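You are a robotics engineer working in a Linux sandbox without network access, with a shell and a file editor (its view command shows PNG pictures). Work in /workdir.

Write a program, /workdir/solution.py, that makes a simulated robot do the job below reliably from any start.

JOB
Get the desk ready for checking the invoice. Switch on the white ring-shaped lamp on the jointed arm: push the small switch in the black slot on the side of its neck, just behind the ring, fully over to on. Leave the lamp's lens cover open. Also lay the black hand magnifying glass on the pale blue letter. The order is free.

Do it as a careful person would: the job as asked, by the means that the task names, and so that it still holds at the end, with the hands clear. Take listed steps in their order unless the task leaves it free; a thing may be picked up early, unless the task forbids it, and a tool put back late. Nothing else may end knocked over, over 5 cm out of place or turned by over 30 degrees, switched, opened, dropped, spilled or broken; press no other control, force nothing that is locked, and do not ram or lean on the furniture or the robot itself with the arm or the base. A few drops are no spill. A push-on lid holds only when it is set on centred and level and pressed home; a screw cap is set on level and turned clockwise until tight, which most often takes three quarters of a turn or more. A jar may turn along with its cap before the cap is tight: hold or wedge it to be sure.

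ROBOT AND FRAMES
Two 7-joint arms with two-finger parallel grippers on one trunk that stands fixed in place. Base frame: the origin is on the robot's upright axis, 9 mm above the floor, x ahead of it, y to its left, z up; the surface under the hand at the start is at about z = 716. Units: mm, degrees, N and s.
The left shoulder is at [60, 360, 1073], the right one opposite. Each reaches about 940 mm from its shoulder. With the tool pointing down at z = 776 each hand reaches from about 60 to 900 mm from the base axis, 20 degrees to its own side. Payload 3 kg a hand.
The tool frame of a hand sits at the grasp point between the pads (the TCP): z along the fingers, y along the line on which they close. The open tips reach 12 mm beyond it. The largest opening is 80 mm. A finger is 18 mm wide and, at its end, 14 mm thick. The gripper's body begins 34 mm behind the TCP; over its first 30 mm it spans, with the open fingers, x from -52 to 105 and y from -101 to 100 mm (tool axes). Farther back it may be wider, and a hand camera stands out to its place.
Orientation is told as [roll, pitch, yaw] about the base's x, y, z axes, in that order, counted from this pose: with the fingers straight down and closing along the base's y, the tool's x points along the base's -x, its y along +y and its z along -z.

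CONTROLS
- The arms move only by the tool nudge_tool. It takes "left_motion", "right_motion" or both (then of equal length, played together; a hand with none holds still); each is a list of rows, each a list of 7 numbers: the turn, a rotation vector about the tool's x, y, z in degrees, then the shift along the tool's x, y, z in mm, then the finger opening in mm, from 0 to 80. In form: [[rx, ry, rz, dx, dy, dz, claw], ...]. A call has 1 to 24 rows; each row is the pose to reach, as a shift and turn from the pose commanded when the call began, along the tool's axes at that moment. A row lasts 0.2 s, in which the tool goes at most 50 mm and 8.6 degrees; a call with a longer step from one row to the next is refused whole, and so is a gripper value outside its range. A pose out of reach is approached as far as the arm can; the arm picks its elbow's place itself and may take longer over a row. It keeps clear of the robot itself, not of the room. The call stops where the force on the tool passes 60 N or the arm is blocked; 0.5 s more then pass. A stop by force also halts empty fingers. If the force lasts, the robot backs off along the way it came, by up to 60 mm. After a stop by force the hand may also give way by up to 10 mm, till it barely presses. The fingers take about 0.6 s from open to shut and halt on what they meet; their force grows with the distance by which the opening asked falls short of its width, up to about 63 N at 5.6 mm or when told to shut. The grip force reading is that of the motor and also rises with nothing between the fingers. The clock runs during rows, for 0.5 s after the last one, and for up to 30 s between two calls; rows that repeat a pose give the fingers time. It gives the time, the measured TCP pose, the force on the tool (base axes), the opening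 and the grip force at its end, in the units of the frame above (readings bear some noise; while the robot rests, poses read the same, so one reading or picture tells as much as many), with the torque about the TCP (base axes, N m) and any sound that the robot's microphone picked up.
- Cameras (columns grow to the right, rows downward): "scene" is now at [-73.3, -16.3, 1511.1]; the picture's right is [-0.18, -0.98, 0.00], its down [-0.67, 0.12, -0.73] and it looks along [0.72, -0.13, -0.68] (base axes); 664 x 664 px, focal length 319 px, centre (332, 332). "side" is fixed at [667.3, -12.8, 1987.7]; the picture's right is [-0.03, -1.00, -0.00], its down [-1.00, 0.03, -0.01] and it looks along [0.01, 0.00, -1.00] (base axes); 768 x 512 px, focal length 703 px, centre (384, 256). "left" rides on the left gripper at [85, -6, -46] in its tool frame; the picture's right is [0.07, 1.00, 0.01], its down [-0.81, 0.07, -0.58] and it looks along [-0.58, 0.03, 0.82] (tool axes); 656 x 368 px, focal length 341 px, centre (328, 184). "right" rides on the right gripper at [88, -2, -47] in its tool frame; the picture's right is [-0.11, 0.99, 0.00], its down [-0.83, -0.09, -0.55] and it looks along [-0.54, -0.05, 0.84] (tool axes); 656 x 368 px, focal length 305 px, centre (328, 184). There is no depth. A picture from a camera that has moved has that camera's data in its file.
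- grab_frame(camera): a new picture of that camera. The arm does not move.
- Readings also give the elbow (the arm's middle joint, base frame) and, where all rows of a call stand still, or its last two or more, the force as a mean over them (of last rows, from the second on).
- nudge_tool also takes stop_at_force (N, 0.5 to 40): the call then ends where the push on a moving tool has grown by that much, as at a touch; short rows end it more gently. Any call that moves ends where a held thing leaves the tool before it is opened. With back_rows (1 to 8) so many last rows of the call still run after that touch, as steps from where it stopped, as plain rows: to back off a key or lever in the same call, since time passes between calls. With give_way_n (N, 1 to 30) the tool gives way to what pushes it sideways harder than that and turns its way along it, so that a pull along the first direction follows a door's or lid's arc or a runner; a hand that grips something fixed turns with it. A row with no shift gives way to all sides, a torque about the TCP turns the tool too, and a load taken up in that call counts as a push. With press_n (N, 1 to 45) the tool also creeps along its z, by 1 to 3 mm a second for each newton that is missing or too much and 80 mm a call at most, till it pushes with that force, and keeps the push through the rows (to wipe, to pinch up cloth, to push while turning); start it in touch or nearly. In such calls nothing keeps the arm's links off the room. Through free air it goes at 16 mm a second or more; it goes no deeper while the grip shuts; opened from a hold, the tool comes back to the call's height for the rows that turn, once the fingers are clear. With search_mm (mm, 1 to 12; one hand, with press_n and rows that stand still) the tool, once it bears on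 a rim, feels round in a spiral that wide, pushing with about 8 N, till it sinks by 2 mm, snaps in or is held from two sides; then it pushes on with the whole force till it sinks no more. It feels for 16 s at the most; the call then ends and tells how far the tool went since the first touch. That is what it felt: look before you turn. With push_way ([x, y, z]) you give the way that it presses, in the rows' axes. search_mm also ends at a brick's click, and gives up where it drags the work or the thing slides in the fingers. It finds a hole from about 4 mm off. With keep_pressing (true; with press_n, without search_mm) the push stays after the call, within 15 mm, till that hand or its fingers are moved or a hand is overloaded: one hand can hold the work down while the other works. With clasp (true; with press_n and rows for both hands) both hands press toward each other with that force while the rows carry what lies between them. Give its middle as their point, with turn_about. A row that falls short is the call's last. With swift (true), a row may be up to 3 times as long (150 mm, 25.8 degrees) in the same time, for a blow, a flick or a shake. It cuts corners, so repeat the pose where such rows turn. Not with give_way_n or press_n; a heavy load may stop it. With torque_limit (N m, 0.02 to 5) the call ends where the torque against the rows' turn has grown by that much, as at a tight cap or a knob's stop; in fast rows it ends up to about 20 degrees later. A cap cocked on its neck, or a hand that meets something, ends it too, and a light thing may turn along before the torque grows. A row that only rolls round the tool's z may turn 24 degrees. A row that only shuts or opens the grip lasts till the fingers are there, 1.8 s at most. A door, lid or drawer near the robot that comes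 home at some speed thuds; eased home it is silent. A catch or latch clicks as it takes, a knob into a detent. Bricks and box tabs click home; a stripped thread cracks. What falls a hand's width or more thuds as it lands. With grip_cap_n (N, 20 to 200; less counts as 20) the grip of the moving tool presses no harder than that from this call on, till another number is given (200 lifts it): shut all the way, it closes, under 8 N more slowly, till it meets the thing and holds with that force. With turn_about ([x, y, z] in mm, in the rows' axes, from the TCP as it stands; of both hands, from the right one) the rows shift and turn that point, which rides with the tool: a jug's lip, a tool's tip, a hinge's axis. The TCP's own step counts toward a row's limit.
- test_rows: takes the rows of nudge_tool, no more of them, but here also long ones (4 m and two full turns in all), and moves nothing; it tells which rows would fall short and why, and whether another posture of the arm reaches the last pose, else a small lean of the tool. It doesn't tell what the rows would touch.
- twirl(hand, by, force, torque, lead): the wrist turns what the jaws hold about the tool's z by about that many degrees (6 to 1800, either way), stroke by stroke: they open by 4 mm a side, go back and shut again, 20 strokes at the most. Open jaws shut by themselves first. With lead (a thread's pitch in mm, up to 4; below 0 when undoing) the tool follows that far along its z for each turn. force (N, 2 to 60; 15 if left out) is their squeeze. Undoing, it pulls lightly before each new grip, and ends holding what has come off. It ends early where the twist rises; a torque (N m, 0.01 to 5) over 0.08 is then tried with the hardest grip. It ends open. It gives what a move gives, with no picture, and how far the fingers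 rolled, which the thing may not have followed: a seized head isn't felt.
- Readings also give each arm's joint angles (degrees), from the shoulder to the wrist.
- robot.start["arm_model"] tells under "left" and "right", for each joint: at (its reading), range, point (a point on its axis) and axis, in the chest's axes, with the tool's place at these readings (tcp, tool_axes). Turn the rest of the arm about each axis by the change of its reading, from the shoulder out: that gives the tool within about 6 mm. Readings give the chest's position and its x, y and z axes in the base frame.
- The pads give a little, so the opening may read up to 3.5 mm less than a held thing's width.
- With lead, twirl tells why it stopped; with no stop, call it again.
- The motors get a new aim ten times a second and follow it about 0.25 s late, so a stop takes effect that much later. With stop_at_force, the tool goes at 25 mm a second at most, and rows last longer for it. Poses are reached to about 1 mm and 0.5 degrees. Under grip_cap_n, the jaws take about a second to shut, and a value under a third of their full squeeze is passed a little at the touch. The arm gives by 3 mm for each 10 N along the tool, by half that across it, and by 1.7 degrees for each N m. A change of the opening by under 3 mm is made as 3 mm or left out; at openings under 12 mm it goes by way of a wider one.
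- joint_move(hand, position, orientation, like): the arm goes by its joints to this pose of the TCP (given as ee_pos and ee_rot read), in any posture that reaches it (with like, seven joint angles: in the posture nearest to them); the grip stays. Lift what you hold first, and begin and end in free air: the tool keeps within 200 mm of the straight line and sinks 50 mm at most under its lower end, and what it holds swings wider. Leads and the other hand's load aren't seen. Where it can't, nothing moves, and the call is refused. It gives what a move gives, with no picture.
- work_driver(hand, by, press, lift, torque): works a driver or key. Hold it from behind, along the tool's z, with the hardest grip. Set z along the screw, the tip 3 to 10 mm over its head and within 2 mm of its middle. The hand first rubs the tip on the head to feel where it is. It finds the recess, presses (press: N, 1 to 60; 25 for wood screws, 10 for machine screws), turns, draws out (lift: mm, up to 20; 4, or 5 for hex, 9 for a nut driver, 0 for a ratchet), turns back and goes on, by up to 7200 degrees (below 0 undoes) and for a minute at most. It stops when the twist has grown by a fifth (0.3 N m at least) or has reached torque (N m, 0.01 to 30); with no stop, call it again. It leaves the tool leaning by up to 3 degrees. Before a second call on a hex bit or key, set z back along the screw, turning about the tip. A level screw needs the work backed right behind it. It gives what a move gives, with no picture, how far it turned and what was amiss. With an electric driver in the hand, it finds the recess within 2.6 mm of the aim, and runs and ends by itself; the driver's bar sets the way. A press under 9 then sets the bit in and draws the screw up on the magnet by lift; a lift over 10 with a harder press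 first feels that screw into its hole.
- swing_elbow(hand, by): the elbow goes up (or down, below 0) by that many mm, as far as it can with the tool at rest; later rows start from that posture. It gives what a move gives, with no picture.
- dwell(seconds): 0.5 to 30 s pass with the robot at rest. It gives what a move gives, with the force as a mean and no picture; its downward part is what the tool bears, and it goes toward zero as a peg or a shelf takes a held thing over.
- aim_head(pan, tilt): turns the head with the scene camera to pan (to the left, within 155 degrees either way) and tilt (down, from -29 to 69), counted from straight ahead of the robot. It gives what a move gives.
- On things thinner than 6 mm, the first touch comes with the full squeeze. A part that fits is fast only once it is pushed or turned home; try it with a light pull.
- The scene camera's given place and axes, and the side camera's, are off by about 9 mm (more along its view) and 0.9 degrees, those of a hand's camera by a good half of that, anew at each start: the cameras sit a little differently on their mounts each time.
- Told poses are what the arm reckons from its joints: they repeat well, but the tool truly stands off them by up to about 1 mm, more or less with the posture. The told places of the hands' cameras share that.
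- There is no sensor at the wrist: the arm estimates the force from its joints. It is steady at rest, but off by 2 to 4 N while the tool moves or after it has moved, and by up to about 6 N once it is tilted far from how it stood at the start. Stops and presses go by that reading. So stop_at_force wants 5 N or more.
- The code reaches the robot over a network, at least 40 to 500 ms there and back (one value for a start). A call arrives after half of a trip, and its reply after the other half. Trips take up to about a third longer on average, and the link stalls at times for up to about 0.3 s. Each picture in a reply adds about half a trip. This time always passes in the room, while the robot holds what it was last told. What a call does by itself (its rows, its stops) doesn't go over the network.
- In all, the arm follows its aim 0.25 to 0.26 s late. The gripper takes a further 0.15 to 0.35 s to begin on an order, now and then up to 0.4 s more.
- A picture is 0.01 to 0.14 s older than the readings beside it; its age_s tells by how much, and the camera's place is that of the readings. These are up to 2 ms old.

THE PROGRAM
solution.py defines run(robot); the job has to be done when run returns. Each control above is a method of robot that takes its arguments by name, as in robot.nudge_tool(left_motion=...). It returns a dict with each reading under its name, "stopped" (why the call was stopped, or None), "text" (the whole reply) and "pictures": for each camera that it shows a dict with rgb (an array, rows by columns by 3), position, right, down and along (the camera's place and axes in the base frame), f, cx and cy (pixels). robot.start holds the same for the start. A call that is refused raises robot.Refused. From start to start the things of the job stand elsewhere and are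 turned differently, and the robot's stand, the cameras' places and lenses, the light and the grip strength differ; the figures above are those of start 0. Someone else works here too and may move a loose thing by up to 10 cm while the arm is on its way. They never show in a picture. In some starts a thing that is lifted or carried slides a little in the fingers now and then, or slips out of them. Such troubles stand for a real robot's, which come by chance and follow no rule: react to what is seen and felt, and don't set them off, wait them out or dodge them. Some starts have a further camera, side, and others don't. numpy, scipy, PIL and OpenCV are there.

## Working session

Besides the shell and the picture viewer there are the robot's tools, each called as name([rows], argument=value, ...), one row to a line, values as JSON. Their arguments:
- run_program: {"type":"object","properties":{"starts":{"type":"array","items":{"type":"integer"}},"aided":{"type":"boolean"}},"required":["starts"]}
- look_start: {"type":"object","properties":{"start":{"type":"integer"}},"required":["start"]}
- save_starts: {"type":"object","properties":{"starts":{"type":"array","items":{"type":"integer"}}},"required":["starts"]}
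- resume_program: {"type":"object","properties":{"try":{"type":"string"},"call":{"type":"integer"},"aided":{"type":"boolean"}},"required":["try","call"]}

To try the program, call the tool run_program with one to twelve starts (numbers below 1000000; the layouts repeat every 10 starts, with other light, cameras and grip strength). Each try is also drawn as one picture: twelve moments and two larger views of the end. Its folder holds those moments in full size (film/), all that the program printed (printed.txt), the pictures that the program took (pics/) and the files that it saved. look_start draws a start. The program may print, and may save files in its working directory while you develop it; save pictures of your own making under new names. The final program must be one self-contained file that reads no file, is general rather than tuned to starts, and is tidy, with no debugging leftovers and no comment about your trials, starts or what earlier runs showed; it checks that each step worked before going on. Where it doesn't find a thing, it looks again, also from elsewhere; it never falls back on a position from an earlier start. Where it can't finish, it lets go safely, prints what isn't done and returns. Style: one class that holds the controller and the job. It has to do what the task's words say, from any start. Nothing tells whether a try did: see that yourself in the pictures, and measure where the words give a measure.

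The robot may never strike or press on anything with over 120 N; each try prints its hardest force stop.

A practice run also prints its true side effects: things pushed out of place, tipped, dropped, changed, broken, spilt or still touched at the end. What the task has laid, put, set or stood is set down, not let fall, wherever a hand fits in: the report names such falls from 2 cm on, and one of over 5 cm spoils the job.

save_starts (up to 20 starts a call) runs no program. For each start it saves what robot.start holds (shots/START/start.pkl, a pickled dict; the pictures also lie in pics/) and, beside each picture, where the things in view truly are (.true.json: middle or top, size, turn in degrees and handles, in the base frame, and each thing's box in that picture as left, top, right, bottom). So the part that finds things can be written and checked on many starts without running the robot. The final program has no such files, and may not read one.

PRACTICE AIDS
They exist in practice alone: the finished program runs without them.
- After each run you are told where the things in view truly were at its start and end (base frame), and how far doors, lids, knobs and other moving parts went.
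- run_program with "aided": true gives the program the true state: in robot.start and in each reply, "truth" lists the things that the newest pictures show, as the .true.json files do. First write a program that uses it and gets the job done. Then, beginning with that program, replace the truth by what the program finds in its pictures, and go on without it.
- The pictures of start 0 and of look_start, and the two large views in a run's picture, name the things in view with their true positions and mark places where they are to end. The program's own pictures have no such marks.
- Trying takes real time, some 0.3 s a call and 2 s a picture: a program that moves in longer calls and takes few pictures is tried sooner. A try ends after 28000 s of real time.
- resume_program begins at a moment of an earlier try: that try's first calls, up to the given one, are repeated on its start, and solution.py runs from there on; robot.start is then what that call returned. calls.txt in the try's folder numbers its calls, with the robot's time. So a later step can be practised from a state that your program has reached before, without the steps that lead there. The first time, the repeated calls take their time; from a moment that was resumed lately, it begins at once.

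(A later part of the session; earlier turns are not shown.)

```bash
cd /workdir && cat job.py | head -420
```

```text
def tool_down(place, yaw):
    """A tool pose (axes, place) with the fingers straight down."""
    return Rotation.from_euler("z", yaw, degrees=True).as_matrix() @ TOOL_DOWN, np.array(place, float)


def at_height(station, z):
    """The pose with the fingers down at a station (place, yaw) of the desk."""
    place, yaw = station
    return tool_down(np.r_[place[:2], z], yaw)


def row_between(start, goal):
    """The turn and shift that lead from one tool pose to another, in the first one's axes."""
    turn = Rotation.from_matrix(start[0].T @ goal[0]).as_rotvec(degrees=True)
    return np.r_[turn, (goal[1] - start[1]) @ start[0]]


def part_way(start, goal, share):
    row = row_between(start, goal) * share
    return start[0] @ Rotation.from_rotvec(row[:3], degrees=True).as_matrix(), start[1] + start[0] @ row[3:]


def stages(start, goal):
    """Poses along the way to goal, so close together that a held thing goes some 35 mm between them."""
    row = row_between(start, goal)
    count = int(np.hypot(np.linalg.norm(row[3:]), 2 * np.linalg.norm(row[:3])) / 35) + 1
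    return [part_way(start, goal, share) for share in np.arange(1, count + 1) / count]


def crowding(room, points, margin):
    """By how much the tightest of each set of points lacks this margin to other things."""
    return np.maximum(margin - room(points), 0).max(-1)


class DeskJob:
    """Drives the robot through the job. A step that can't be done raises RuntimeError."""

    def __init__(self, robot):
        self.robot = robot
        self.state = dict(robot.start)
        self.opening = {hand: 80.0 for hand in HANDS}
        self.mount_error = {hand: np.zeros(6) for hand in HANDS}
        self.shoulder, self.wrist_middle, self.camera = {}, {}, {}
        self.desk_z = ROUGH_DESK_Z
        self.ahead = self.on_desk(650 * heading(robot.start["head pan, tilt"][0]))
        self.lamp = None
        self.glass_place = self.ahead       # where to look for the magnifier first
        self.holding, self.grip_z = None, None
        for hand in HANDS:
            arm = robot.start["arm_model"][hand]
            self.shoulder[hand] = np.add(self.state["chest position"], arm["point"][0])
            self.wrist_middle[hand] = -np.mean(arm["range"][6]) * np.dot(arm["axis"][6], arm["tool_axes"][2])
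            view, (axes, place) = make_view(robot.start["pictures"][hand]), self.pose(hand)
            self.camera[hand] = (axes.T @ view.axes, (view.eye - place) @ axes)

    def run(self):
        steps = (("taking the hands out of the view", self.stand_clear),
                 ("switching on the lamp with its cover left open", self.switch_on_lamp),
                 ("taking the hands clear of the lamp", self.stand_clear),
                 ("laying the magnifying glass on the blue letter", self.lay_glass),
                 ("taking the hands clear of the desk", self.stand_clear))
        for name, step in steps:
            try:
                step()
            except (RuntimeError, self.robot.Refused) as trouble:
                print(f"Not done: {name} ({trouble}).")

    # ------------------------------------------------------------ moving

    def pose(self, hand):
        turn = Rotation.from_euler("xyz", self.state[f"{hand}_ee_rot"], degrees=True)
        return turn.as_matrix() @ TOOL_DOWN, np.array(self.state[f"{hand}_ee_pos"], float)

    def motion(self, hand, rows):
        return {f"{hand}_motion": [[*map(float, row), self.opening[hand]] for row in rows]}

    def nudge(self, hand, row, step=40.0, settle=0, **options):
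        """Turn and shift the tool by row, in even steps, and rest there for settle rows."""
        count = max(np.linalg.norm(row[:3]) / 7.5, np.linalg.norm(row[3:]) / step, 1)
        count = min(int(np.ceil(count)), 24 - settle)
        rows = [row * min(k / count, 1) for k in range(1, count + settle + 1)]
        reply = self.robot.nudge_tool(**self.motion(hand, rows), **options)
        self.state.update(reply)
        return reply

    def shift(self, hand, by, **options):
        """Shift the tool's commanded place by a vector of the base frame."""
        return self.nudge(hand, np.r_[0, 0, 0, by @ self.pose(hand)[0]], **options)

    def move(self, hand, goal, **options):
        """Go straight to a pose. Tells whether the tool got there."""
        reply = self.nudge(hand, row_between(self.pose(hand), goal), **options)
        rest = row_between(self.pose(hand), goal)
        return not reply["stopped"] and np.linalg.norm(rest[:3]) < 4 and np.linalg.norm(rest[3:]) < 10

    def set_fingers(self, hand, opening, **options):
        """Open or shut the fingers and wait until they are there or stand still."""
        self.opening[hand] = float(opening)
        width = np.inf
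        for _ in range(4):
            before, width = width, self.nudge(hand, np.zeros(6), **options)[f"{hand}_width"]
            if abs(width - opening) < 3 or abs(width - before) < 0.5:
                break

    def reaches(self, hand, route):
        rows = [row_between(self.pose(hand), goal) for goal in route]
        try:
            return f"{hand} hand would fall short" not in self.robot.test_rows(**self.motion(hand, rows))
        except self.robot.Refused:
            return False

    def gap_to_lamp(self, hand, pose):
        """The least distance of hand, wrist and forearm from the lamp at this tool pose."""
        if self.lamp is None:
            return np.inf
        balls = HAND_BALLS[:, :3] @ pose[0].T + pose[1]
        forearm = balls[-1] + np.outer([80, 160, 240], unit(self.shoulder[hand] + 250 * UP - balls[-1]))
        distances = np.linalg.norm(np.vstack([balls, forearm])[:, None] - lamp_hull(self.lamp), axis=2)
        return (distances.min(1) - np.r_[HAND_BALLS[:, 3], 70, 70, 70]).min()

    def can_follow(self, hand, route, margin=LAMP_MARGIN):
        """Whether the arm reaches these poses in turn, keeping this far from the lamp."""
        poses = [self.pose(hand), *route]
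        margin = min(margin, self.gap_to_lamp(hand, poses[0]) - 3)
        return all(self.gap_to_lamp(hand, part_way(start, goal, share)) > margin
                   for start, goal in zip(poses, route) for share in np.linspace(0.1, 1, 10)) \
            and self.reaches(hand, route)

    def bearing(self, hand, place):
        return angle_of(place - self.shoulder[hand])

    def wrist_turn(self, hand, place, yaw):
        """How far the last joint is turned when the tool points down at place with this yaw."""
        return self.wrist_middle[hand] + wrap(yaw - self.bearing(hand, place) - self.wrist_middle[hand])

    def half_turned(self, hand, goal):
        """The pose half way to goal with the fingers down, the last joint going the way it can."""
        ends = (self.pose(hand), goal)
        middle = (ends[0][1] + goal[1]) / 2
        turns = [self.wrist_turn(hand, place, angle_of(axes[:, 1]) - 90) for axes, place in ends]
        return tool_down(middle, self.bearing(hand, middle) + np.mean(turns))

    def travel(self, hand, goal, settle=0, margin=LAMP_MARGIN):
        """Go to a pose through free air, by a detour if need be. Tells whether the tool got there."""
        start, (axes, middle) = self.pose(hand), self.half_turned(hand, goal)
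        drawn_in = self.shoulder[hand] + 360 * heading(self.bearing(hand, middle))
        drawn_in[2] = max(start[1][2], goal[1][2])
        routes = [[(axes, middle), goal], [(axes, drawn_in), goal]]
        if np.linalg.norm(row_between(start, goal)[:3]) < 120:
            routes.insert(0, [goal])
        for route in routes:
            if self.can_follow(hand, route, margin):
                return all(self.move(hand, pose, settle=settle if pose is goal else 0) for pose in route)
        return False

    def lower_to_touch(self, hand, lowest, expected):
        """Lower the tool until it touches. Gives the TCP's height there, or None without a touch.

        A stop above the expected height counts only if it comes again at the same place.
        """
        touch = np.inf
        for _ in range(4):
            reply = self.shift(hand, (lowest - self.pose(hand)[1][2]) * UP, step=2.5, stop_at_force=6)
            if not reply["stopped"]:
                return None
            before, touch = touch, self.pose(hand)[1][2]
            if touch < expected or before - touch < 2:
                break
            self.shift(hand, 4 * UP)
        return touch

    def set_down(self, hand):
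        """Lower what the hand holds until it rests. Tells whether it lies no higher than on a letter."""
        highest = self.grip_z + LETTER_TOP + 14
        touch = self.lower_to_touch(hand, self.grip_z - 12, self.grip_z + LETTER_TOP + 4)
        self.shift(hand, 1.0 * UP)
        return touch is None or touch < highest or not self.grips_handle(hand)

    def let_go(self, hand):
        """Open the fingers where they are and draw them out upward."""
        self.set_fingers(hand, GRASP_OPENING - 4)
        self.holding = None
        self.shift(hand, 120 * UP, step=25)

    def park(self, hand):
        """Take an empty hand high up beside the trunk."""
        axes, place = self.pose(hand)
        if place[2] < self.desk_z + 110 or self.gap_to_lamp(hand, (axes, place)) < 5:
            self.set_fingers(hand, max(self.opening[hand], KNOB_OPENING))
            self.move(hand, (axes, place - 100 * axes[:, 2]), step=25)
        side = 25.0 if hand == "left" else -25.0
        parked = tool_down(self.shoulder[hand] + 380 * heading(side) + 220 * UP, side)
        if np.linalg.norm(place - parked[1]) > 15 and not self.travel(hand, parked):
            print(f"The {hand} hand did not get to its parking place.")

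    def stand_clear(self):
        """Set down what is held and park both hands."""
        if self.holding:
            self.set_down(self.holding)
            self.let_go(self.holding)
        for hand in HANDS:
            self.park(hand)

    # ------------------------------------------------------------ looking

    def look(self, camera):
        picture = self.robot.grab_frame(camera=camera)["pictures"][camera]
        if camera not in HANDS:
            return make_view(picture)
        return make_view(picture, self.pose(camera), self.state[f"{camera}_width"], self.mount_error[camera])

    def calibrate_camera(self, hand):
        """Learn from the fingers how a hand's camera sits on its bracket."""
        views = []
        for opening in (20, 50, 80):
            self.set_fingers(hand, opening, settle=2)
            views.append(self.look(hand))
        self.mount_error[hand][:3] = camera_shift(views)

    def overviews(self):
        """Pictures of the head's camera: as it stands, and then turned about."""
        yield self.look("scene")
        pan = self.robot.start["head pan, tilt"][0]
        for turn in (35, -35, 0):
            self.state.update(self.robot.aim_head(pan=float(np.clip(pan + turn, -150, 150)), tilt=42.0))
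            yield self.look("scene")

    def look_down(self, hand, target, height, turns=(0, -25, 25)):
        """A hand's picture of a place on the desk, with the first turn of the wrist that works, or None."""
        self.park(OTHER_HAND[hand])
        camera_axes, camera_place = self.camera[hand]
        bearing = self.bearing(hand, target)
        self.opening[hand] = 80.0
        for margin, drawn_back, turn in grid([60, 25], [0, 70], turns):
            axes, _ = tool_down(target, bearing + turn)
            sight = axes @ camera_axes[:, 2]
            eye = self.on_desk(target) + sight * height / sight[2]
            place = eye - axes @ camera_place - drawn_back * heading(bearing)
            if self.travel(hand, (axes, place), settle=1, margin=margin):
                return self.look(hand)
        return None

    def look_from_both_sides(self, hand, target, height):
        """Two pictures side by side with the hand turned alike, as far as it gets there."""
        yaw = self.bearing(hand, target)
        aims = [target + side * heading(yaw + 90) for side in (-65, 65)]
        views = [self.look_down(hand, aim, height, [yaw - self.bearing(hand, aim)]) for aim in aims]
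        return [view for view in views if view]

    def survey(self, hand, near, height):
        """Wide pictures of the desk with their middles: first of one place, then all round the hand."""
        around = self.shoulder[hand] + 560 * heading(self.bearing(hand, near) + np.array([0.0, -35, 35, -70, 70]))
        for target, target_height in zip([near, *around], [height] + [480] * len(around)):
            view = self.look_down(hand, target, target_height)
            if view:
                yield view, target

    # ------------------------------------------------------------ the lamp

    def switch_on_lamp(self):
        self.lamp = self.search_lamp()
        hand = self.hand_for_lamp()
        for behind, depth in ((2, 0), (2, 2), (24, 0), (24, 2)):
            if self.measure_lamp(hand) == "on":
                break
            self.push_switch(hand, behind, depth)
            if self.check_lamp(hand):
                break
        else:
            raise RuntimeError("the switch could not be pushed to on")
        print("The lamp is switched on.")

    def search_lamp(self):
        def views():
            yield from self.overviews()
            for hand in HANDS:
                yaw = self.bearing(hand, self.ahead)
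                axes, place = tool_down(self.shoulder[hand] + 330 * heading(yaw) + 260 * UP, yaw)
                raised = axes @ Rotation.from_euler("y", -20, degrees=True).as_matrix()
                if self.travel(hand, (raised, place), settle=1):
                    yield self.look(hand)

        for view in views():
            lamp, match = find_lamp(view)
            if match > 0.6:
                return lamp
        raise RuntimeError("the lamp was not found")

    def push_pose(self, along, out):
        """The fingers pointing square at the neck's side, with their narrow face toward the ring."""
        way, side, _ = lamp_axes(self.lamp)
        return np.column_stack([-way, np.cross(side, way), -side]), on_lamp(self.lamp, [along, out, 0])

    def lamp_view_pose(self, hand, stance, toward_robot=0.0):
        way, distance, aim, top = stance
        knob, axes = self.lamp[:3], lamp_axes(self.lamp)
        eye = knob + distance * unit(unit(way) @ axes + toward_robot * unit(self.shoulder[hand] - knob))
        sight = unit(knob + aim * axes[0] - eye)
        right = unit(np.cross(sight, top @ axes))
        camera_axes, camera_place = self.camera[hand]
        tool = np.column_stack([right, np.cross(sight, right), sight]) @ camera_axes.T
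        return Rotation.from_matrix(tool).as_matrix(), eye - tool @ camera_place

    def hand_for_lamp(self):
        wrist = on_lamp(self.lamp, 200 * OUT)
        hands = sorted(HANDS, key=lambda hand: np.linalg.norm(wrist - self.shoulder[hand]))
        for hand in hands:
            route = [self.lamp_view_pose(hand, WHOLE_HEAD), self.push_pose(-30, 70)]
            if self.gap_to_lamp(hand, route[1]) > 10 and self.reaches(hand, route + [self.push_pose(10, TIP)]):
                return hand
        return hands[0]

    def look_at_lamp(self, hand, stance):
        """A hand's picture of the lamp from about this stance, or None."""
        self.opening[hand] = 80.0
        for toward_robot in (0.0, 0.2, 0.45):
            if self.travel(hand, self.lamp_view_pose(hand, stance, toward_robot), settle=2):
                return self.look(hand)
        return None

    def measure_lamp(self, hand):
        """Find the lamp's exact pose from several sides. Tells whether it is 'on' or 'off'."""
        for _ in range(2):
            whole = self.look_at_lamp(hand, WHOLE_HEAD)
            if not whole:
                raise RuntimeError("no hand can get a look at the switch")
            lamp, match = settle_lamp(self.lamp, [whole], [edge_field(whole, 3.0)], [18, 18, 18, 3, 2], 4000)
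            if match > 0.35:
                self.lamp = lamp
                close = [self.look_at_lamp(hand, stance) for stance in (*SWITCH_VIEWS, SQUARE_TO_SLOT)]
                views = [whole] + [view for view in close if view]
                fit = refine_lamp(lamp, views)
                behind, _ = bare_slot(remounted(views[-1], fit.error), fit.lamp)
                if fit.slot > 0.75 or behind > SWITCH_TRAVEL - 1:
                    self.lamp = fit.lamp
                    self.mount_error[hand] += fit.error
                    return "on" if behind > SWITCH_TRAVEL - 1 else "off"
            self.stand_clear()
            self.lamp = self.search_lamp()
        raise RuntimeError("the switch was not found")

    def push_switch(self, hand, behind, depth):
        """Shut the finger tips on the knob, or this far behind it, and push it toward the ring.

        The push slants away from the ring's front, so that it does not tilt the head.
        """
        way, side, front = lamp_axes(self.lamp)
        out = SLOT_FACE + TIP + 2.7 - depth
        self.opening[hand] = KNOB_OPENING
        if not self.move(hand, self.push_pose(-behind, 60), step=25):
            return
        self.set_fingers(hand, KNOB_OPENING)
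        self.move(hand, self.push_pose(-behind, out + 12), step=15, settle=1)
        if not self.move(hand, self.push_pose(-behind, out), step=3, settle=1, stop_at_force=8):
            self.shift(hand, 2 * side)
        self.set_fingers(hand, 0.0)
        if behind > KNOB_WIDTH or abs(self.state[f"{hand}_width"] - KNOB_WIDTH) < 4:
            self.push_to_click(hand, unit(way - 0.27 * front), behind + SWITCH_TRAVEL + 22)
        self.set_fingers(hand, KNOB_OPENING)
        self.shift(hand, 60 * side, step=20)

    def push_to_click(self, hand, way, farthest):
        """Push in short steps to a little beyond the click, and then take the load off.

        The lamp's arm gives before a stiff switch does, so the stroke may be longer than the slot.
        """
        aim = start = self.pose(hand)[1]
        at_rest, steps_left = np.array(self.state[f"{hand}_ft_force"]), 24
        while steps_left:
            reply = self.shift(hand, 3 * way)
            place = self.pose(hand)[1]
            aim = place if reply["stopped"] else aim + 3 * way
            steps_left = 2 if "click" in str(reply.get("heard")) and steps_left > 2 else steps_left - 1
            resistance = (at_rest - reply[f"{hand}_ft_force"]) @ way
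            if reply["stopped"] or resistance > 48 or (place - start) @ way > farthest:
                break
        self.shift(hand, place - aim + 1.5 * way, step=5)

    def check_lamp(self, hand):
        """Look whether the knob is at the slot's far end, and that the cover still stands open."""
        views = [self.look_at_lamp(hand, stance) for stance in (SQUARE_TO_SLOT, WHOLE_HEAD)]
        views = [view for view in views if view]
        if not views:
            return False
        fields = [edge_field(view, 2.5) for view in views]
        self.lamp, _ = settle_lamp(self.lamp, views, fields, [5, 5, 12, 1, 1.5], 2000)
        if bare_slot(views[0], self.lamp)[0] < SWITCH_TRAVEL - 1:
            return False
        if cover_angle(views, self.lamp) < 80:
            raise RuntimeError("the lamp is on, but its cover is not seen to be open")
        return True

    # ------------------------------------------------------------ the magnifying glass

    def lay_glass(self):
        hand, letter, glass, views = self.find_letter()
        for tries_left in range(14, -1, -1):
            if glass and (np.abs(on_sheet(letter, glass.middle)) < (36, 28)).all():
                print("The magnifying glass lies on the blue letter.")
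                return
            if tries_left:
                self.bring_glass(hand, letter, views)
                letter, glass, views = self.review_letter(hand, letter)
        raise RuntimeError("it did not come to lie there")

    def nearest_hand(self, *places):
        return min(HANDS, key=lambda hand: level_distance(np.array(places), self.shoulder[hand]).max())

    def within_reach(self, place):
        return 200 < level_distance(place, self.shoulder[self.nearest_hand(place)]) < 860

    def on_desk(self, place):
        return np.r_[place[:2], self.desk_z]

    def glass_in(self, views, middle, half):
        """The best sight of the magnifier in these views, or None. A sure one is kept in mind."""
        found = [find_glass(view, self.on_desk(middle), half) for view in views]
        glass = max((glass for glass in found if glass and self.within_reach(glass.middle)),
```

```bash
cd /workdir && sed -n 420,640p job.py
```

```text
        glass = max((glass for glass in found if glass and self.within_reach(glass.middle)),
                    key=lambda glass: glass.match, default=None)
        if glass and glass.match > SURE_GLASS_MATCH:
            self.glass_place = glass.middle
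        return glass

    def things_in(self, views, middle, half):
        """The likely letters in these views, and the magnifier or None."""
        glass = self.glass_in(views, middle, half + 120)
        sheets = [sheet for view in views
                  for sheet in find_sheets(view, self.on_desk(middle) + LETTER_TOP * UP, half, glass)
                  if sheet.match > LIKELY_SHEET_MATCH and self.within_reach(sheet.middle)]
        return best_apart(sheets), glass

    def letter_in(self, view, middle, half):
        """The place of the bluest likely letter in a view, of those well clear of the lamp, or None."""
        sheets = [sheet for sheet in self.things_in([view], middle, half)[0]
                  if self.lamp is None or level_distance(lamp_hull(self.lamp), sheet.middle).min() > 130]
        return bluest(sheets, [view]).middle if sheets else None

    def letter_hints(self):
        """Where a letter seems to lie, view by view: first for the head's camera, then for the hands'."""
        for view in self.overviews():
            yield self.letter_in(view, self.ahead, 480)
        first = self.nearest_hand(self.ahead, self.glass_place)
        for hand in (first, OTHER_HAND[first]):
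            for view, middle in self.survey(hand, self.ahead, 390):
                yield self.letter_in(view, middle, 340)

    def close_in(self, place):
        """Follow a hint until the nearest hand has a letter in the middle of a wide picture.

        Gives that hand, the letter's place and the picture, or None.
        """
        for _ in range(3):
            if place is None:
                break
            hand, aim = self.nearest_hand(place, self.glass_place), place
            if not self.mount_error[hand].any():
                self.calibrate_camera(hand)
            wide = self.look_down(hand, aim, 390)
            place = self.letter_in(wide, aim, 340) if wide else None
            if place is not None and level_distance(place, aim) < 100 \
                    and hand == self.nearest_hand(place, self.glass_place):
                return hand, place, wide
        return None

    def find_letter(self):
        """The hand to work with, the blue letter, the magnifier if seen with it, and the views of them.

        The blue is pale, so the search goes on until there is a second letter to compare it with.
        """
        lone = []
        for hand, place, wide in filter(None, map(self.close_in, self.letter_hints())):
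            pair = self.look_from_both_sides(hand, place, 250)
            height = surface_height(*pair, place) if len(pair) == 2 else None
            if height is not None and abs(height - LETTER_TOP - ROUGH_DESK_Z) < 30:
                self.desk_z = height - LETTER_TOP
            views = [wide, *pair]
            sheets, glass = self.things_in(views, place, 340)
            letters = [sheet for sheet in sheets if sheet.match > SURE_SHEET_MATCH]
            if len(letters) > 1:
                return hand, bluest(letters, views), glass, views
            lone += [(hand, letter, glass, views) for letter in letters]
        if not lone:
            raise RuntimeError("the blue letter was not found")
        return max(lone, key=lambda found: blue_score(found[1], found[3]))

    def review_letter(self, hand, letter):
        """The letter seen anew, unless the magnifier hides it; the magnifier if it is near; and the views."""
        views = []
        for height in (250, 370):
            views += self.look_from_both_sides(hand, letter.middle, height)
            sheets, glass = self.things_in(views, letter.middle, 240)
            sheets = [sheet for sheet in sheets if level_distance(sheet.middle, letter.middle) < 120]
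            if sheets:
                return bluest(sheets, views), glass, views
        if not glass or level_distance(glass.middle, letter.middle) > 120:
            raise RuntimeError("the blue letter is no longer seen")
        return letter, glass, views

    def measure_glass(self, hand):
        """The magnifier, seen last along its handle, and the views that showed it."""
        for wide, middle in self.survey(hand, self.glass_place, 320):
            rough = self.glass_in([wide], middle, 440)
            if not rough:
                continue
            swing = wrap(2 * (angle_of(rough.way) - self.bearing(hand, rough.middle))) / 2
            for height in (240, 380):
                close = self.look_down(hand, rough.middle, height, [swing, swing / 2, 0])
                glass = self.glass_in([close], rough.middle, 260) if close else None
                if glass:
                    return glass, [wide, close]
        raise RuntimeError("the magnifying glass was not found")

    def bring_glass(self, hand, letter, letter_views):
        """Pick the magnifier up and take it to the letter."""
        previous = None
        for _ in range(4):
            glass, views = self.measure_glass(hand)
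            unmoved = previous is not None and level_distance(glass.ring, previous.ring) < 6
            plan = self.plan_transfer(hand, glass, letter, views + letter_views)
            if self.pick_up(hand, glass, plan.stations[0], check_by_eye=not unmoved):
                self.carry(hand, glass, plan)
                return
            previous = glass
        raise RuntimeError("the magnifying glass could not be picked up")

    def plan_transfer(self, hand, glass, letter, views):
        """Choose the grasp, the lie on the letter and the way there, clear of what stands about.

        Gives the three stations as (place, yaw), and the height to carry at.
        """
        between = self.on_desk((glass.middle + letter.middle) / 2)
        low = room_on_desk(views, between, glass, (15, 30, 45, 60))
        high = room_on_desk(views, between, glass, (50, 65))
        grasp = glass.middle + GRASP_OFFSET * glass.way
        ring = (glass.ring - grasp) @ glass.way
        outline = np.vstack([44 * heading(np.arange(0.0, 360, 30))[:, :2] + [ring, 0],
                             grid(np.linspace(-20, glass.length / 2 - GRASP_OFFSET, 4), [-11, 11])])
        held = np.vstack([outline, grid([-12, 12], [-48, 48])])
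        body = np.vstack([grid([-32, 0, 32], np.linspace(-100, 100, 7)), grid([-105, -70], [-22, 22])])

        lies = grid(np.arange(0, 360, 6), [0, 180], np.arange(-24, 25, 8), np.arange(-18, 19, 6))
        angles, flips, offsets = lies[:, 0], lies[:, 1], lies[:, 2:]
        places = laid_out(offsets, letter.middle, angle_of(letter.way)) + GRASP_OFFSET * heading(angles)
        grasp_turns = self.wrist_turn(hand, grasp, angle_of(glass.way) + flips)
        place_turns = self.wrist_turn(hand, places, angles + flips)
        grasp_yaws = self.bearing(hand, grasp) + grasp_turns
        place_yaws = self.bearing(hand, places) + place_turns
        overhang = np.abs(on_sheet(letter, laid_out(outline, places, angles))) - np.divide(LETTER_SIZE, 2)
        cost = (np.linalg.norm(offsets, axis=1) * 0.8 + np.maximum(overhang.max(2), 0).mean(1)
                + 2 * crowding(low, laid_out(held, places, angles), 18)
                + 2 * crowding(high, laid_out(body, places, place_yaws), 12)
                + np.minimum(crowding(high, laid_out(body, grasp, grasp_yaws), 12), 20)
                + np.maximum(level_distance(places, self.shoulder[hand]) - 765, 0)
                + 0.01 * np.abs(place_yaws - grasp_yaws))
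        for turns in (grasp_turns, place_turns):
            cost += 0.25 * np.maximum(np.abs(turns) - 90, 0) + 1e3 * (np.abs(turns - self.wrist_middle[hand]) > 140)

        for _ in range(20):
            best = cost.argmin()
            first, last = (grasp, grasp_yaws[best]), (places[best], place_yaws[best])
            via, lift = self.plan_carry(first, last, held * np.cos(np.radians(flips[best])), low)
            route = [at_height(station, self.desk_z + height) for station, height in
                     ((first, 120), (first, TIP), (via, TIP + lift), (last, TIP + lift), (last, TIP))]
            if self.can_follow(hand, [self.half_turned(hand, route[0]), *route]):
                return SimpleNamespace(stations=(first, via, last), lift=lift)
            cost += 15 * ((np.abs(wrap(angles - angles[best])) < 15) & (flips == flips[best]))
            cost += 15 * (level_distance(places, places[best]) < 10)
        raise RuntimeError("the arm can't take it to the letter")

    @staticmethod
    def plan_carry(first, last, held, room):
        """A station on the way that leads the held shape round other things, and the lift it needs."""
        choices = grid(np.arange(-120, 121, 20), [0.2, 0.5, 0.8])
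        aside = np.cross(UP, unit(last[0] - first[0]))
        vias = (first[0] + last[0]) / 2 + choices[:, :1] * aside
        yaws = first[1] + choices[:, 1] * (last[1] - first[1])
        tightness = np.array([crowding(room, laid_out(held, vias + share * (place - vias),
                                                      yaws + share * (yaw - yaws)), 25)
                              for place, yaw in (first, last) for share in np.linspace(0, 0.9, 10)])
        too_far = np.maximum(np.abs(yaws - first[1]), np.abs(yaws - last[1])) > 150
        best = (tightness.max(0) + tightness.mean(0) + 0.05 * np.abs(choices[:, 0])
                + 3 * np.abs(choices[:, 1] - 0.5) + 1e3 * too_far).argmin()
        return (vias[best], yaws[best]), 36.0 if tightness[:, best].max() < 22 else 46.0

    def grips_handle(self, hand):
        return 8 < self.state[f"{hand}_width"] < 34

    def pick_up(self, hand, glass, station, check_by_eye):
        """Feel for the desk on both sides of the handle and grip it. Backs off if it is not there."""
        def still_there():
            return not check_by_eye or glass_in_place(self.look(hand), glass)

        self.opening[hand] = GRASP_OPENING
        if not self.travel(hand, at_height(station, self.desk_z + 120)):
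            return False
        if self.move(hand, at_height(station, self.desk_z + 60), step=20, settle=1) and still_there():
            touch = self.lower_to_touch(hand, self.desk_z + TIP - 30, self.desk_z + TIP + 3)
            if touch is not None:
                self.shift(hand, 2.5 * UP)
                if (touch < self.desk_z + TIP + 12 or not check_by_eye) and still_there():
                    self.set_fingers(hand, 0.0, grip_cap_n=40)
                    if self.grips_handle(hand):
                        self.holding, self.grip_z = hand, touch
                        return True
        self.let_go(hand)
        return False

    def carry(self, hand, glass, plan):
        """Carry the magnifier low over the desk in short stages, set it down on the letter and let go.

        If it slides in the fingers or slips out, the way ends there, before it can drag anything along.
        If it comes to rest on something higher than a letter, it is taken back a stage.
        """
        first, via, last = (at_height(station, self.grip_z + plan.lift) for station in plan.stations)
        gripped, passed = self.look(hand), []
        for pose in [first, *stages(first, via), *stages(via, last)]:
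            if not self.move(hand, pose, step=22) or outline_kept(glass, gripped, self.look(hand)) < 0.6:
                self.set_fingers(hand, 0.0)
                break
            passed.append(pose)
        while self.grips_handle(hand) and not self.set_down(hand) and passed:
            self.shift(hand, (first[1][2] - self.pose(hand)[1][2]) * UP, step=22)
            self.move(hand, passed.pop(), step=22)
        self.glass_place = self.pose(hand)[1]
        self.let_go(hand)


def run(robot):
    DeskJob(robot).run()
```

```bash
cd /workdir && cat desk.py; cat dbg.py; cat ts.py; cat lp.py
```

```text
# ---------------------------------------------------------------- the desk

def desk_patch(middle, half, step):
    """A level square of points about middle; its columns run along x and its rows along y."""
    steps = np.arange(-half, half + step / 2, step)
    x, y = np.meshgrid(steps, steps)
    return middle + np.dstack([x, y, np.zeros_like(x)])


def from_above(view, patch):
    """The picture's colours on a level patch, and which of its points are seen."""
    pixels = project(view, patch)
    return sample(view.rgb, pixels), sample(view.valid, pixels) > 0.99


def closed(image, size):
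    """The image without its dark marks that are narrower than size."""
    return cv2.morphologyEx(image, cv2.MORPH_CLOSE, cv2.getStructuringElement(cv2.MORPH_ELLIPSE, (size, size)))


def surface_height(first, second, middle):
    """The height at which two views of the flat things about middle agree best."""
    heights, agreement = middle[2] + np.arange(-30, 31), []
    for height in heights:
        patch = desk_patch(np.r_[middle[:2], height], 80, 2)
        (a, seen_a), (b, seen_b) = from_above(first, patch), from_above(second, patch)
        seen = ndimage.binary_erosion(seen_a & seen_b, iterations=6, border_value=1)
        a, b = (np.tanh((blur(image, 1) - blur(image, 3))[seen] / 10) for image in (a, b))
        agreement.append((a * b).sum() / np.sqrt((a * a).sum() * (b * b).sum() + 1))
    return heights[np.argmax(agreement)] if max(agreement) > 0.4 else None


def thin_dark(view, patch, step):
    """From 0 to 1: how far each point belongs to a narrow black thing, its highlights included."""
    rgb, seen = from_above(view, patch)
    light = rgb.max(2) * seen
    darkness = 1 - (light + 10) / (closed(light, int(22 / step) * 2 + 1) + 10)
    tint = np.ptp(rgb, axis=2) / (light + 30)
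    dark = np.clip((darkness - 0.15) / 0.3, 0, 1) * np.clip((0.42 - tint) / 0.15, 0, 1) * seen
    return closed(dark, int(8 / step) * 2 + 1), seen.astype(np.float32)


def find_glass(view, middle, half):
    """The best match of a black rim with a handle in a square of the desk, or None."""
    step = 2.0
    patch = desk_patch(middle + GLASS_MID_HEIGHT * UP, half, step)
    dark, seen = thin_dark(view, patch, step)

    def at(image, points):
        return sample(image, (points - patch[0, 0])[..., :2] / step)

    radius = np.linalg.norm(desk_patch(np.zeros(3), 64, step), axis=2)
    rim, hole, around = np.abs(radius - 40) < 5, radius < 26, np.abs(radius - 59) < 5
    kernel = rim / rim.sum() - 0.7 * hole / hole.sum() - 0.7 * around / around.sum()
    response = cv2.filter2D(dark, -1, kernel, borderType=cv2.BORDER_CONSTANT)
    peaks = np.argwhere((response == ndimage.maximum_filter(response, 15)) & (response > 0.15))
    ways = heading(np.arange(0.0, 360.0, 2.0))
    best = None
    for peak in sorted(map(tuple, peaks), key=lambda peak: -response[peak])[:12]:
        ring = patch[peak]
        spokes = ring + ways[:, None] * np.arange(62, 125, 4)[:, None]
        across = np.cross(UP, ways)[:, None]
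        spoke_match = (np.mean([at(dark, spokes + side * across) for side in (-6, 0, 6)], 0)
                       - np.mean([at(dark, spokes + side * across) for side in (-28, 28)], 0)).mean(1)
        way = ways[spoke_match.argmax()]
        rim_match = at(dark, ring + ways[:, None] * np.arange(34, 47, 2)[:, None]).max(1).mean()
        match = min(spoke_match.max(), rim_match, 2 * response[peak])
        if match < LEAST_GLASS_MATCH or (best and match <= best.match):
            continue
        local = grid(np.arange(60, 125, 2), np.arange(-20, 21, 1))
        points = local @ np.array([way, np.cross(UP, way)])
        way = unit(at(dark, ring + points) @ points)
        lengths = np.arange(110, 180)
        axis = ring + lengths[:, None] * way
        end = lengths[np.cumsum((at(dark, axis) - 0.5) * at(seen, axis) + 1e-3 * (lengths < 150)).argmax()]
        best = SimpleNamespace(ring=ring - GLASS_MID_HEIGHT * UP, way=way, match=match, length=end + 42.0)
        best.middle = best.ring + (end - best.length / 2) * way
    return best


def gap_to_glass(glass, points):
    """The level distance of points from the magnifier's rim and handle; below zero on them."""
    along, across = (points - glass.ring) @ glass.way, (points - glass.ring) @ np.cross(UP, glass.way)
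    beyond_handle = along - np.clip(along, 50, glass.length - 54)
    return np.minimum(np.abs(np.hypot(along, across) - 39) - 4, np.hypot(beyond_handle, across) - 9)


def glass_in_place(view, glass):
    """Whether rim and handle, as far as a close picture shows them, are dark where they are expected."""
    spokes = heading(angle_of(glass.way) + np.arange(22.5, 340.0, 15.0))
    handle = np.arange(56, glass.length - 52, 4)[:, None] * glass.way
    across = np.broadcast_to(np.cross(UP, glass.way), handle.shape)
    points = glass.ring + GLASS_MID_HEIGHT * UP + np.vstack([39 * spokes, handle, handle])
    cuts = points[:, None] + np.vstack([spokes, across, -across])[:, None] * np.arange(-10, 26)[:, None]
    rgb, seen = from_above(view, cuts)
    light = (rgb.max(2) * seen)[seen[:, :26].all(1)]
    return len(light) > 3 and np.mean(light[:, :21].min(1) < 0.65 * light[:, 23:].max(1)) > 0.75


def outline_kept(glass, gripped, view):
    """The share of the magnifier's outline that a hand's picture still shows where it was when gripped."""
    before, now = (np.dstack(gradients(np.log(blur(v.rgb.max(2), 2.0) + 40))) for v in (gripped, view))
    patch = desk_patch(glass.middle + GLASS_MID_HEIGHT * UP, 110, 0.5)
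    pixels = project(gripped, patch[np.abs(gap_to_glass(glass, patch) - 2) < 7])
    pixels = pixels[sample(gripped.valid, pixels) > 0.99]
    pixels = pixels[np.argsort(-np.linalg.norm(sample(before, pixels), axis=1))[:len(pixels) // 25 + 1]]
    slopes = sample(before, pixels)[:, None]
    cuts = pixels[:, None] + np.arange(-10, 11)[:, None] * unit(slopes)
    return np.mean(((sample(now, cuts) - 0.4 * slopes) * slopes).sum(2).max(1) > 0)


def letter_evidence(view, patch, glass):
    """Maps of a patch: its colours, where they count, and where paper, print and pattern are."""
    rgb, seen = from_above(view, patch)
    covered = seen & (gap_to_glass(glass, patch) < 11) if glass else np.zeros_like(seen)
    known = ndimage.binary_erosion(seen, iterations=2) & ~covered
    clean = closed(rgb, 5)
    light = clean.max(2)
    warmth = (clean[..., 0] - clean[..., 2]) / (clean[..., 0] + clean[..., 2] + 10)
    bright = np.percentile(light[seen], 85) + 1
    wood = np.percentile(warmth[seen & (light + 1 > 0.6 * bright)], 75)
    paper = np.clip((wood - 0.09 - warmth) / 0.06, 0, 1) * np.clip((light / bright - 0.55) / 0.15, 0, 1)
    on_paper = ndimage.binary_erosion(known & (paper > 0.5), iterations=2)
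    gx, gy = gradients(rgb[..., 0] / bright)
    xx, yy, xy = (blur(product, 1.5) for product in (gx * gx, gy * gy, gx * gy))
    corners = np.sqrt(np.maximum(xx + yy - np.hypot(xx - yy, 2 * xy), 0) / 2)
    ink = np.clip((corners - 0.008) / 0.012, 0, 1) * on_paper
    hue_slope = np.linalg.norm(np.dstack(gradients(blur(np.diff(rgb, axis=2) / bright, 1.5))), axis=2)
    pattern = np.clip((hue_slope - 0.005) / 0.005, 0, 1) * (1 - ink) * ndimage.binary_erosion(on_paper, iterations=2)
    return np.dstack([rgb * 200 / bright, known, paper * known + covered, ink, pattern]).astype(np.float32)


def find_sheets(view, middle, half, glass=None):
    """The plain, printed, letter-sized sheets in a square of the desk; glass may lie on them."""
    step = 2.0
    patch = desk_patch(middle, half, step)
    if from_above(view, patch)[1].mean() < 0.02:
        return []
    evidence = letter_evidence(view, patch, glass)
    size = len(patch)
    length, width = (int(side / step / 2) * 2 + 1 for side in LETTER_SIZE)
    inner, outer = (length - 6, width - 6), (length + 12, width + 12)

    def box(image, columns, rows):
        return cv2.blur(image, (columns, rows), borderType=cv2.BORDER_CONSTANT)

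    def two_sides(slope, run, extent, shift, axis):
        strength = (box(slope, *run) ** 2).sum(2)
        side = ndimage.maximum_filter1d(box(strength / (strength + 9), *extent), 3, axis)
        return np.roll(side, shift, axis) + np.roll(side, -shift, axis)

    sheets = []
    for turn in np.arange(0.0, 180.0, 3.0):
        matrix = cv2.getRotationMatrix2D(((size - 1) / 2,) * 2, turn, 1.0)
        rgb = cv2.warpAffine(evidence[..., :3], matrix, (size, size))
        known, paper, ink, pattern = cv2.split(cv2.warpAffine(evidence[..., 3:], matrix, (size, size)))
        gx, gy = (slope * (known * (1 - ink))[..., None] for slope in gradients(rgb))
        outline = (two_sides(gx, (1, 11), (1, width - 8), length // 2, 1)
                   + two_sides(gy, (11, 1), (length - 8, 1), width // 2, 0)) / 4
        ink_within, ink_near = (box(ink, *extent) * extent[0] * extent[1] for extent in (inner, outer))
        match = (outline + 0.6 * (2 * ink_within - ink_near) / (ink_near + 150)
                 - 2.0 * (1 - box(paper, *inner)) - 1.5 * box(pattern, *inner))
        for row, column in np.argwhere((match == cv2.dilate(match, np.ones((25, 25)))) & (match > 0.2)):
            offset = step * cv2.invertAffineTransform(matrix) @ [column, row, 1]
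            sheets.append(SimpleNamespace(middle=patch[0, 0] + np.r_[offset, 0], way=heading(turn),
                                          match=match[row, column]))
    return best_apart(sheets)


def best_apart(sheets):
    """Of overlapping sheets only the best match, the best first."""
    kept = []
    for sheet in sorted(sheets, key=lambda sheet: -sheet.match):
        if all(level_distance(sheet.middle, other.middle) > 110 for other in kept):
            kept.append(sheet)
    return kept


def blueness(view, sheet):
    """How far blue outweighs red on a sheet; nan where the view doesn't show it.

    Overexposed paper has no tint, so only what isn't clipped counts: at worst the fringes of the print.
    """
    points = laid_out(grid(np.arange(-70, 71), np.arange(-46, 47)), sheet.middle, angle_of(sheet.way))
    pixels = np.unique(np.round(project(view, points)), axis=0)
    rgb, seen = sample(view.rgb, pixels), sample(view.valid, pixels) > 0.99
    usable = rgb[seen & (rgb.max(1) < 245)]
    if seen.mean() < 0.5 or len(usable) < 30:
        return np.nan
    red, _, blue = usable[usable.max(1) >= np.percentile(usable.max(1), 40)].T
    return np.median((blue - red) / (blue + red + 10))


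def blue_score(sheet, views):
    """A sheet's blueness over the views of one camera; a poor match counts against it."""
    tints = [tint for tint in (blueness(view, sheet) for view in views) if not np.isnan(tint)]
    return (np.mean(tints) if tints else -1.0) - 0.15 * max(1.2 - sheet.match, 0.0)


def bluest(sheets, views):
    return max(sheets, key=lambda sheet: blue_score(sheet, views))


def clutter_mask(view):
    """Where a picture shows neither wood nor paper."""
    red, green, blue = cv2.split(blur(view.rgb, 1.0))
    light = np.maximum(np.maximum(red, green), blue)
    coloured = light - np.minimum(np.minimum(red, green), blue) > 0.3 * light
    wooden = (red > green) & (green - blue > 0.12 * (red - blue))
    return ((coloured | (light < 0.55 * np.median(light))) & ~(coloured & wooden)).astype(np.float32)


def room_on_desk(views, middle, glass, heights):
    """A function giving the level distance of points from whatever may stand up to these heights."""
    step = 4.0
    patch = desk_patch(middle, 500, step)
    masks = [clutter_mask(view) for view in views]
    taken = np.zeros(patch.shape[:2], bool)
    for height in heights:
        seen, free = np.zeros_like(taken), np.zeros_like(taken)
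        for view, mask in zip(views, masks):
            pixels = project(view, patch + height * UP)
            visible = sample(view.valid, pixels) > 0.99
            seen |= visible
            free |= visible & ~ndimage.binary_dilation(sample(mask, pixels) > 0.5)
        taken |= seen & ~free
    taken &= gap_to_glass(glass, patch) > 24
    taken &= level_distance(patch, glass.ring) > 40
    taken[0, 0] = True
    room = (ndimage.distance_transform_edt(~taken) - ndimage.distance_transform_edt(taken)) * step
    return lambda points: sample(room.astype(np.float32), (points - patch[0, 0])[..., :2] / step)


def on_sheet(sheet, points):
    """Level places of points along and across a sheet, from its middle."""
    return (points - sheet.middle) @ np.array([sheet.way, np.cross(UP, sheet.way)]).T


def laid_out(shape, places, angles):
    """A flat shape (along, across) set at each of the places, turned by each of the angles."""
    ways = heading(np.asarray(angles, float))[..., None, :]
    return np.asarray(places)[..., None, :] + shape[:, :1] * ways + shape[:, 1:2] * np.cross(UP, ways)


def run(robot):
    import pickle
    log, lines = [], []
    def short(x):
        if isinstance(x, np.ndarray): return str(np.round(x, 1).tolist()) if x.size < 8 else 'A'
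        if isinstance(x, SimpleNamespace): return 'V' if hasattr(x, 'rgb') else '{' + ' '.join(f'{k}={short(v)}' for k, v in vars(x).items()) + '}'
        if isinstance(x, (tuple, list)): return '(' + ','.join(map(short, x)) + ')'
        if isinstance(x, (float, np.floating)): return f'{x:.2f}'
        return str(x)
    class Proxy:
        start, Refused = robot.start, robot.Refused
        def __getattr__(self, name):
            def call(**k):
                if len(lines) > 2500: raise SystemExit('cap')
                o = getattr(robot, name)(**k)
                h = 'left' if 'left_motion' in k else 'right'
                if name == 'grab_frame':
                    c = k['camera']; p = o['pictures'][c]
                    log.append(dict(cam=c, tag=len(log), pic=dict(p, rgb=cv2.imencode('.png', p['rgb'])[1]), err=np.copy(job.mount_error.get(c, 0)), state={a: b for a, b in job.state.items() if a != 'pictures'}))
                    lines.append(f'  grab {c} #{len(log) - 1}')
                elif name == 'test_rows': lines.append('  test ' + o['text'][:200])
                else: lines.append(f"  {name} {o['t']} {h} {o[h + '_ee_pos']} {o[h + '_ee_rot']} F{o[h + '_ft_force']} w{o[h + '_width']} q{np.round(o[h + '_joint angles']).astype(int).tolist()} {o.get('heard') or ''} {(o['stopped'] or '')[:110]}")
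                return o
            return call
    def traced(f, name):
        def g(*a, **k):
            r = f(*a, **k); lines.append(f'{name} -> {short(r)}'); return r
        return g
    for n in 'find_lamp refine_lamp bare_slot cover_angle surface_height find_glass find_sheets glass_in_place camera_shift bluest outline_kept'.split(): globals()[n] = traced(globals()[n], n)
    for n in 'hand_for_lamp measure_lamp push_switch check_lamp close_in find_letter review_letter measure_glass plan_transfer pick_up lower_to_touch'.split(): setattr(DeskJob, n, traced(getattr(DeskJob, n), n))
    job = DeskJob(Proxy())
    try: job.run()
    finally:
        pickle.dump(log, open('log.pkl', 'wb')); open('trace.txt', 'w').write('\n'.join(lines))
import sys,re
# compact trace summary
for r in sys.argv[1:]:
    out=[]
    for l in open(f'runs/{r}/trace.txt'):
        l=l.rstrip()
        if l.startswith('  test') and 'every row' not in l: out.append('T!')
        elif l.startswith('  nudge') and 'stopped' in l and 'as much as was asked' not in l: out.append('STOP['+l.split('stopped')[1][:70]+']')
        elif l.startswith('  nudge') and re.search(r'\] (\w+) ',l.split(' q')[1]) and 'stopped' not in l: out.append('<'+l.split(']')[-1].strip()+'>')
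        elif l.startswith('  aim'): out.append('aim')
        elif not l.startswith(' '):
            n,_,v=l.partition(' -> ')
            if n=='find_lamp': out.append('L'+v.split(',')[-1][:-1])
            elif n=='refine_lamp': out.append('fit'+'/'.join(re.findall(r'(?:slot|head)=([\d.]+)',v)))
            elif n=='camera_shift': out.append('cs'+v.replace(' ',''))
            elif n=='find_sheets': out.append('S'+'/'.join(re.findall(r'match=([\d.]+)',v)[:3]))
            elif n=='outline_kept': out.append('k'+v.lstrip('0').replace('1.00','1'))
            elif n=='close_in': out.append('|ci'+v[1]+'|')
            elif n=='find_glass': out.append('g'+''.join(re.findall(r'match=([\d.]+)',v)))
            elif n in('bare_slot','cover_angle','lower_to_touch','surface_height'): out.append(n[:4]+v.replace('.00',''))
            elif n in('glass_in_place','pick_up','check_lamp'): out.append(n[:5]+':'+v[0])
            elif n in('find_letter','review_letter','measure_glass','plan_transfer'): out.append('|'+n[0]+n.split('_')[1][0].upper()+'|')
    print(r,' '.join(out))
import json,glob,cv2,numpy as np
import solution as S
def pic(f):
    j=json.load(open(f[:-4]+'.json')); j['rgb']=cv2.imread(f)[...,::-1]; return j
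def view(r,name,opening=80,first=None):
    p=pic(f'runs/{r}/pics/{name}.png'); h=name[4:]
    if h=='scene': return S.make_view(p)
    v0=S.make_view(pic(f'runs/{first or r}/pics/000_{h}.png')); v=S.make_view(p)
    R=v.axes@(S.TOOL_DOWN.T@v0.axes).T; 
    return S.make_view(p,(R,v.eye-R@np.array([87,-3,-47.])),opening)
```

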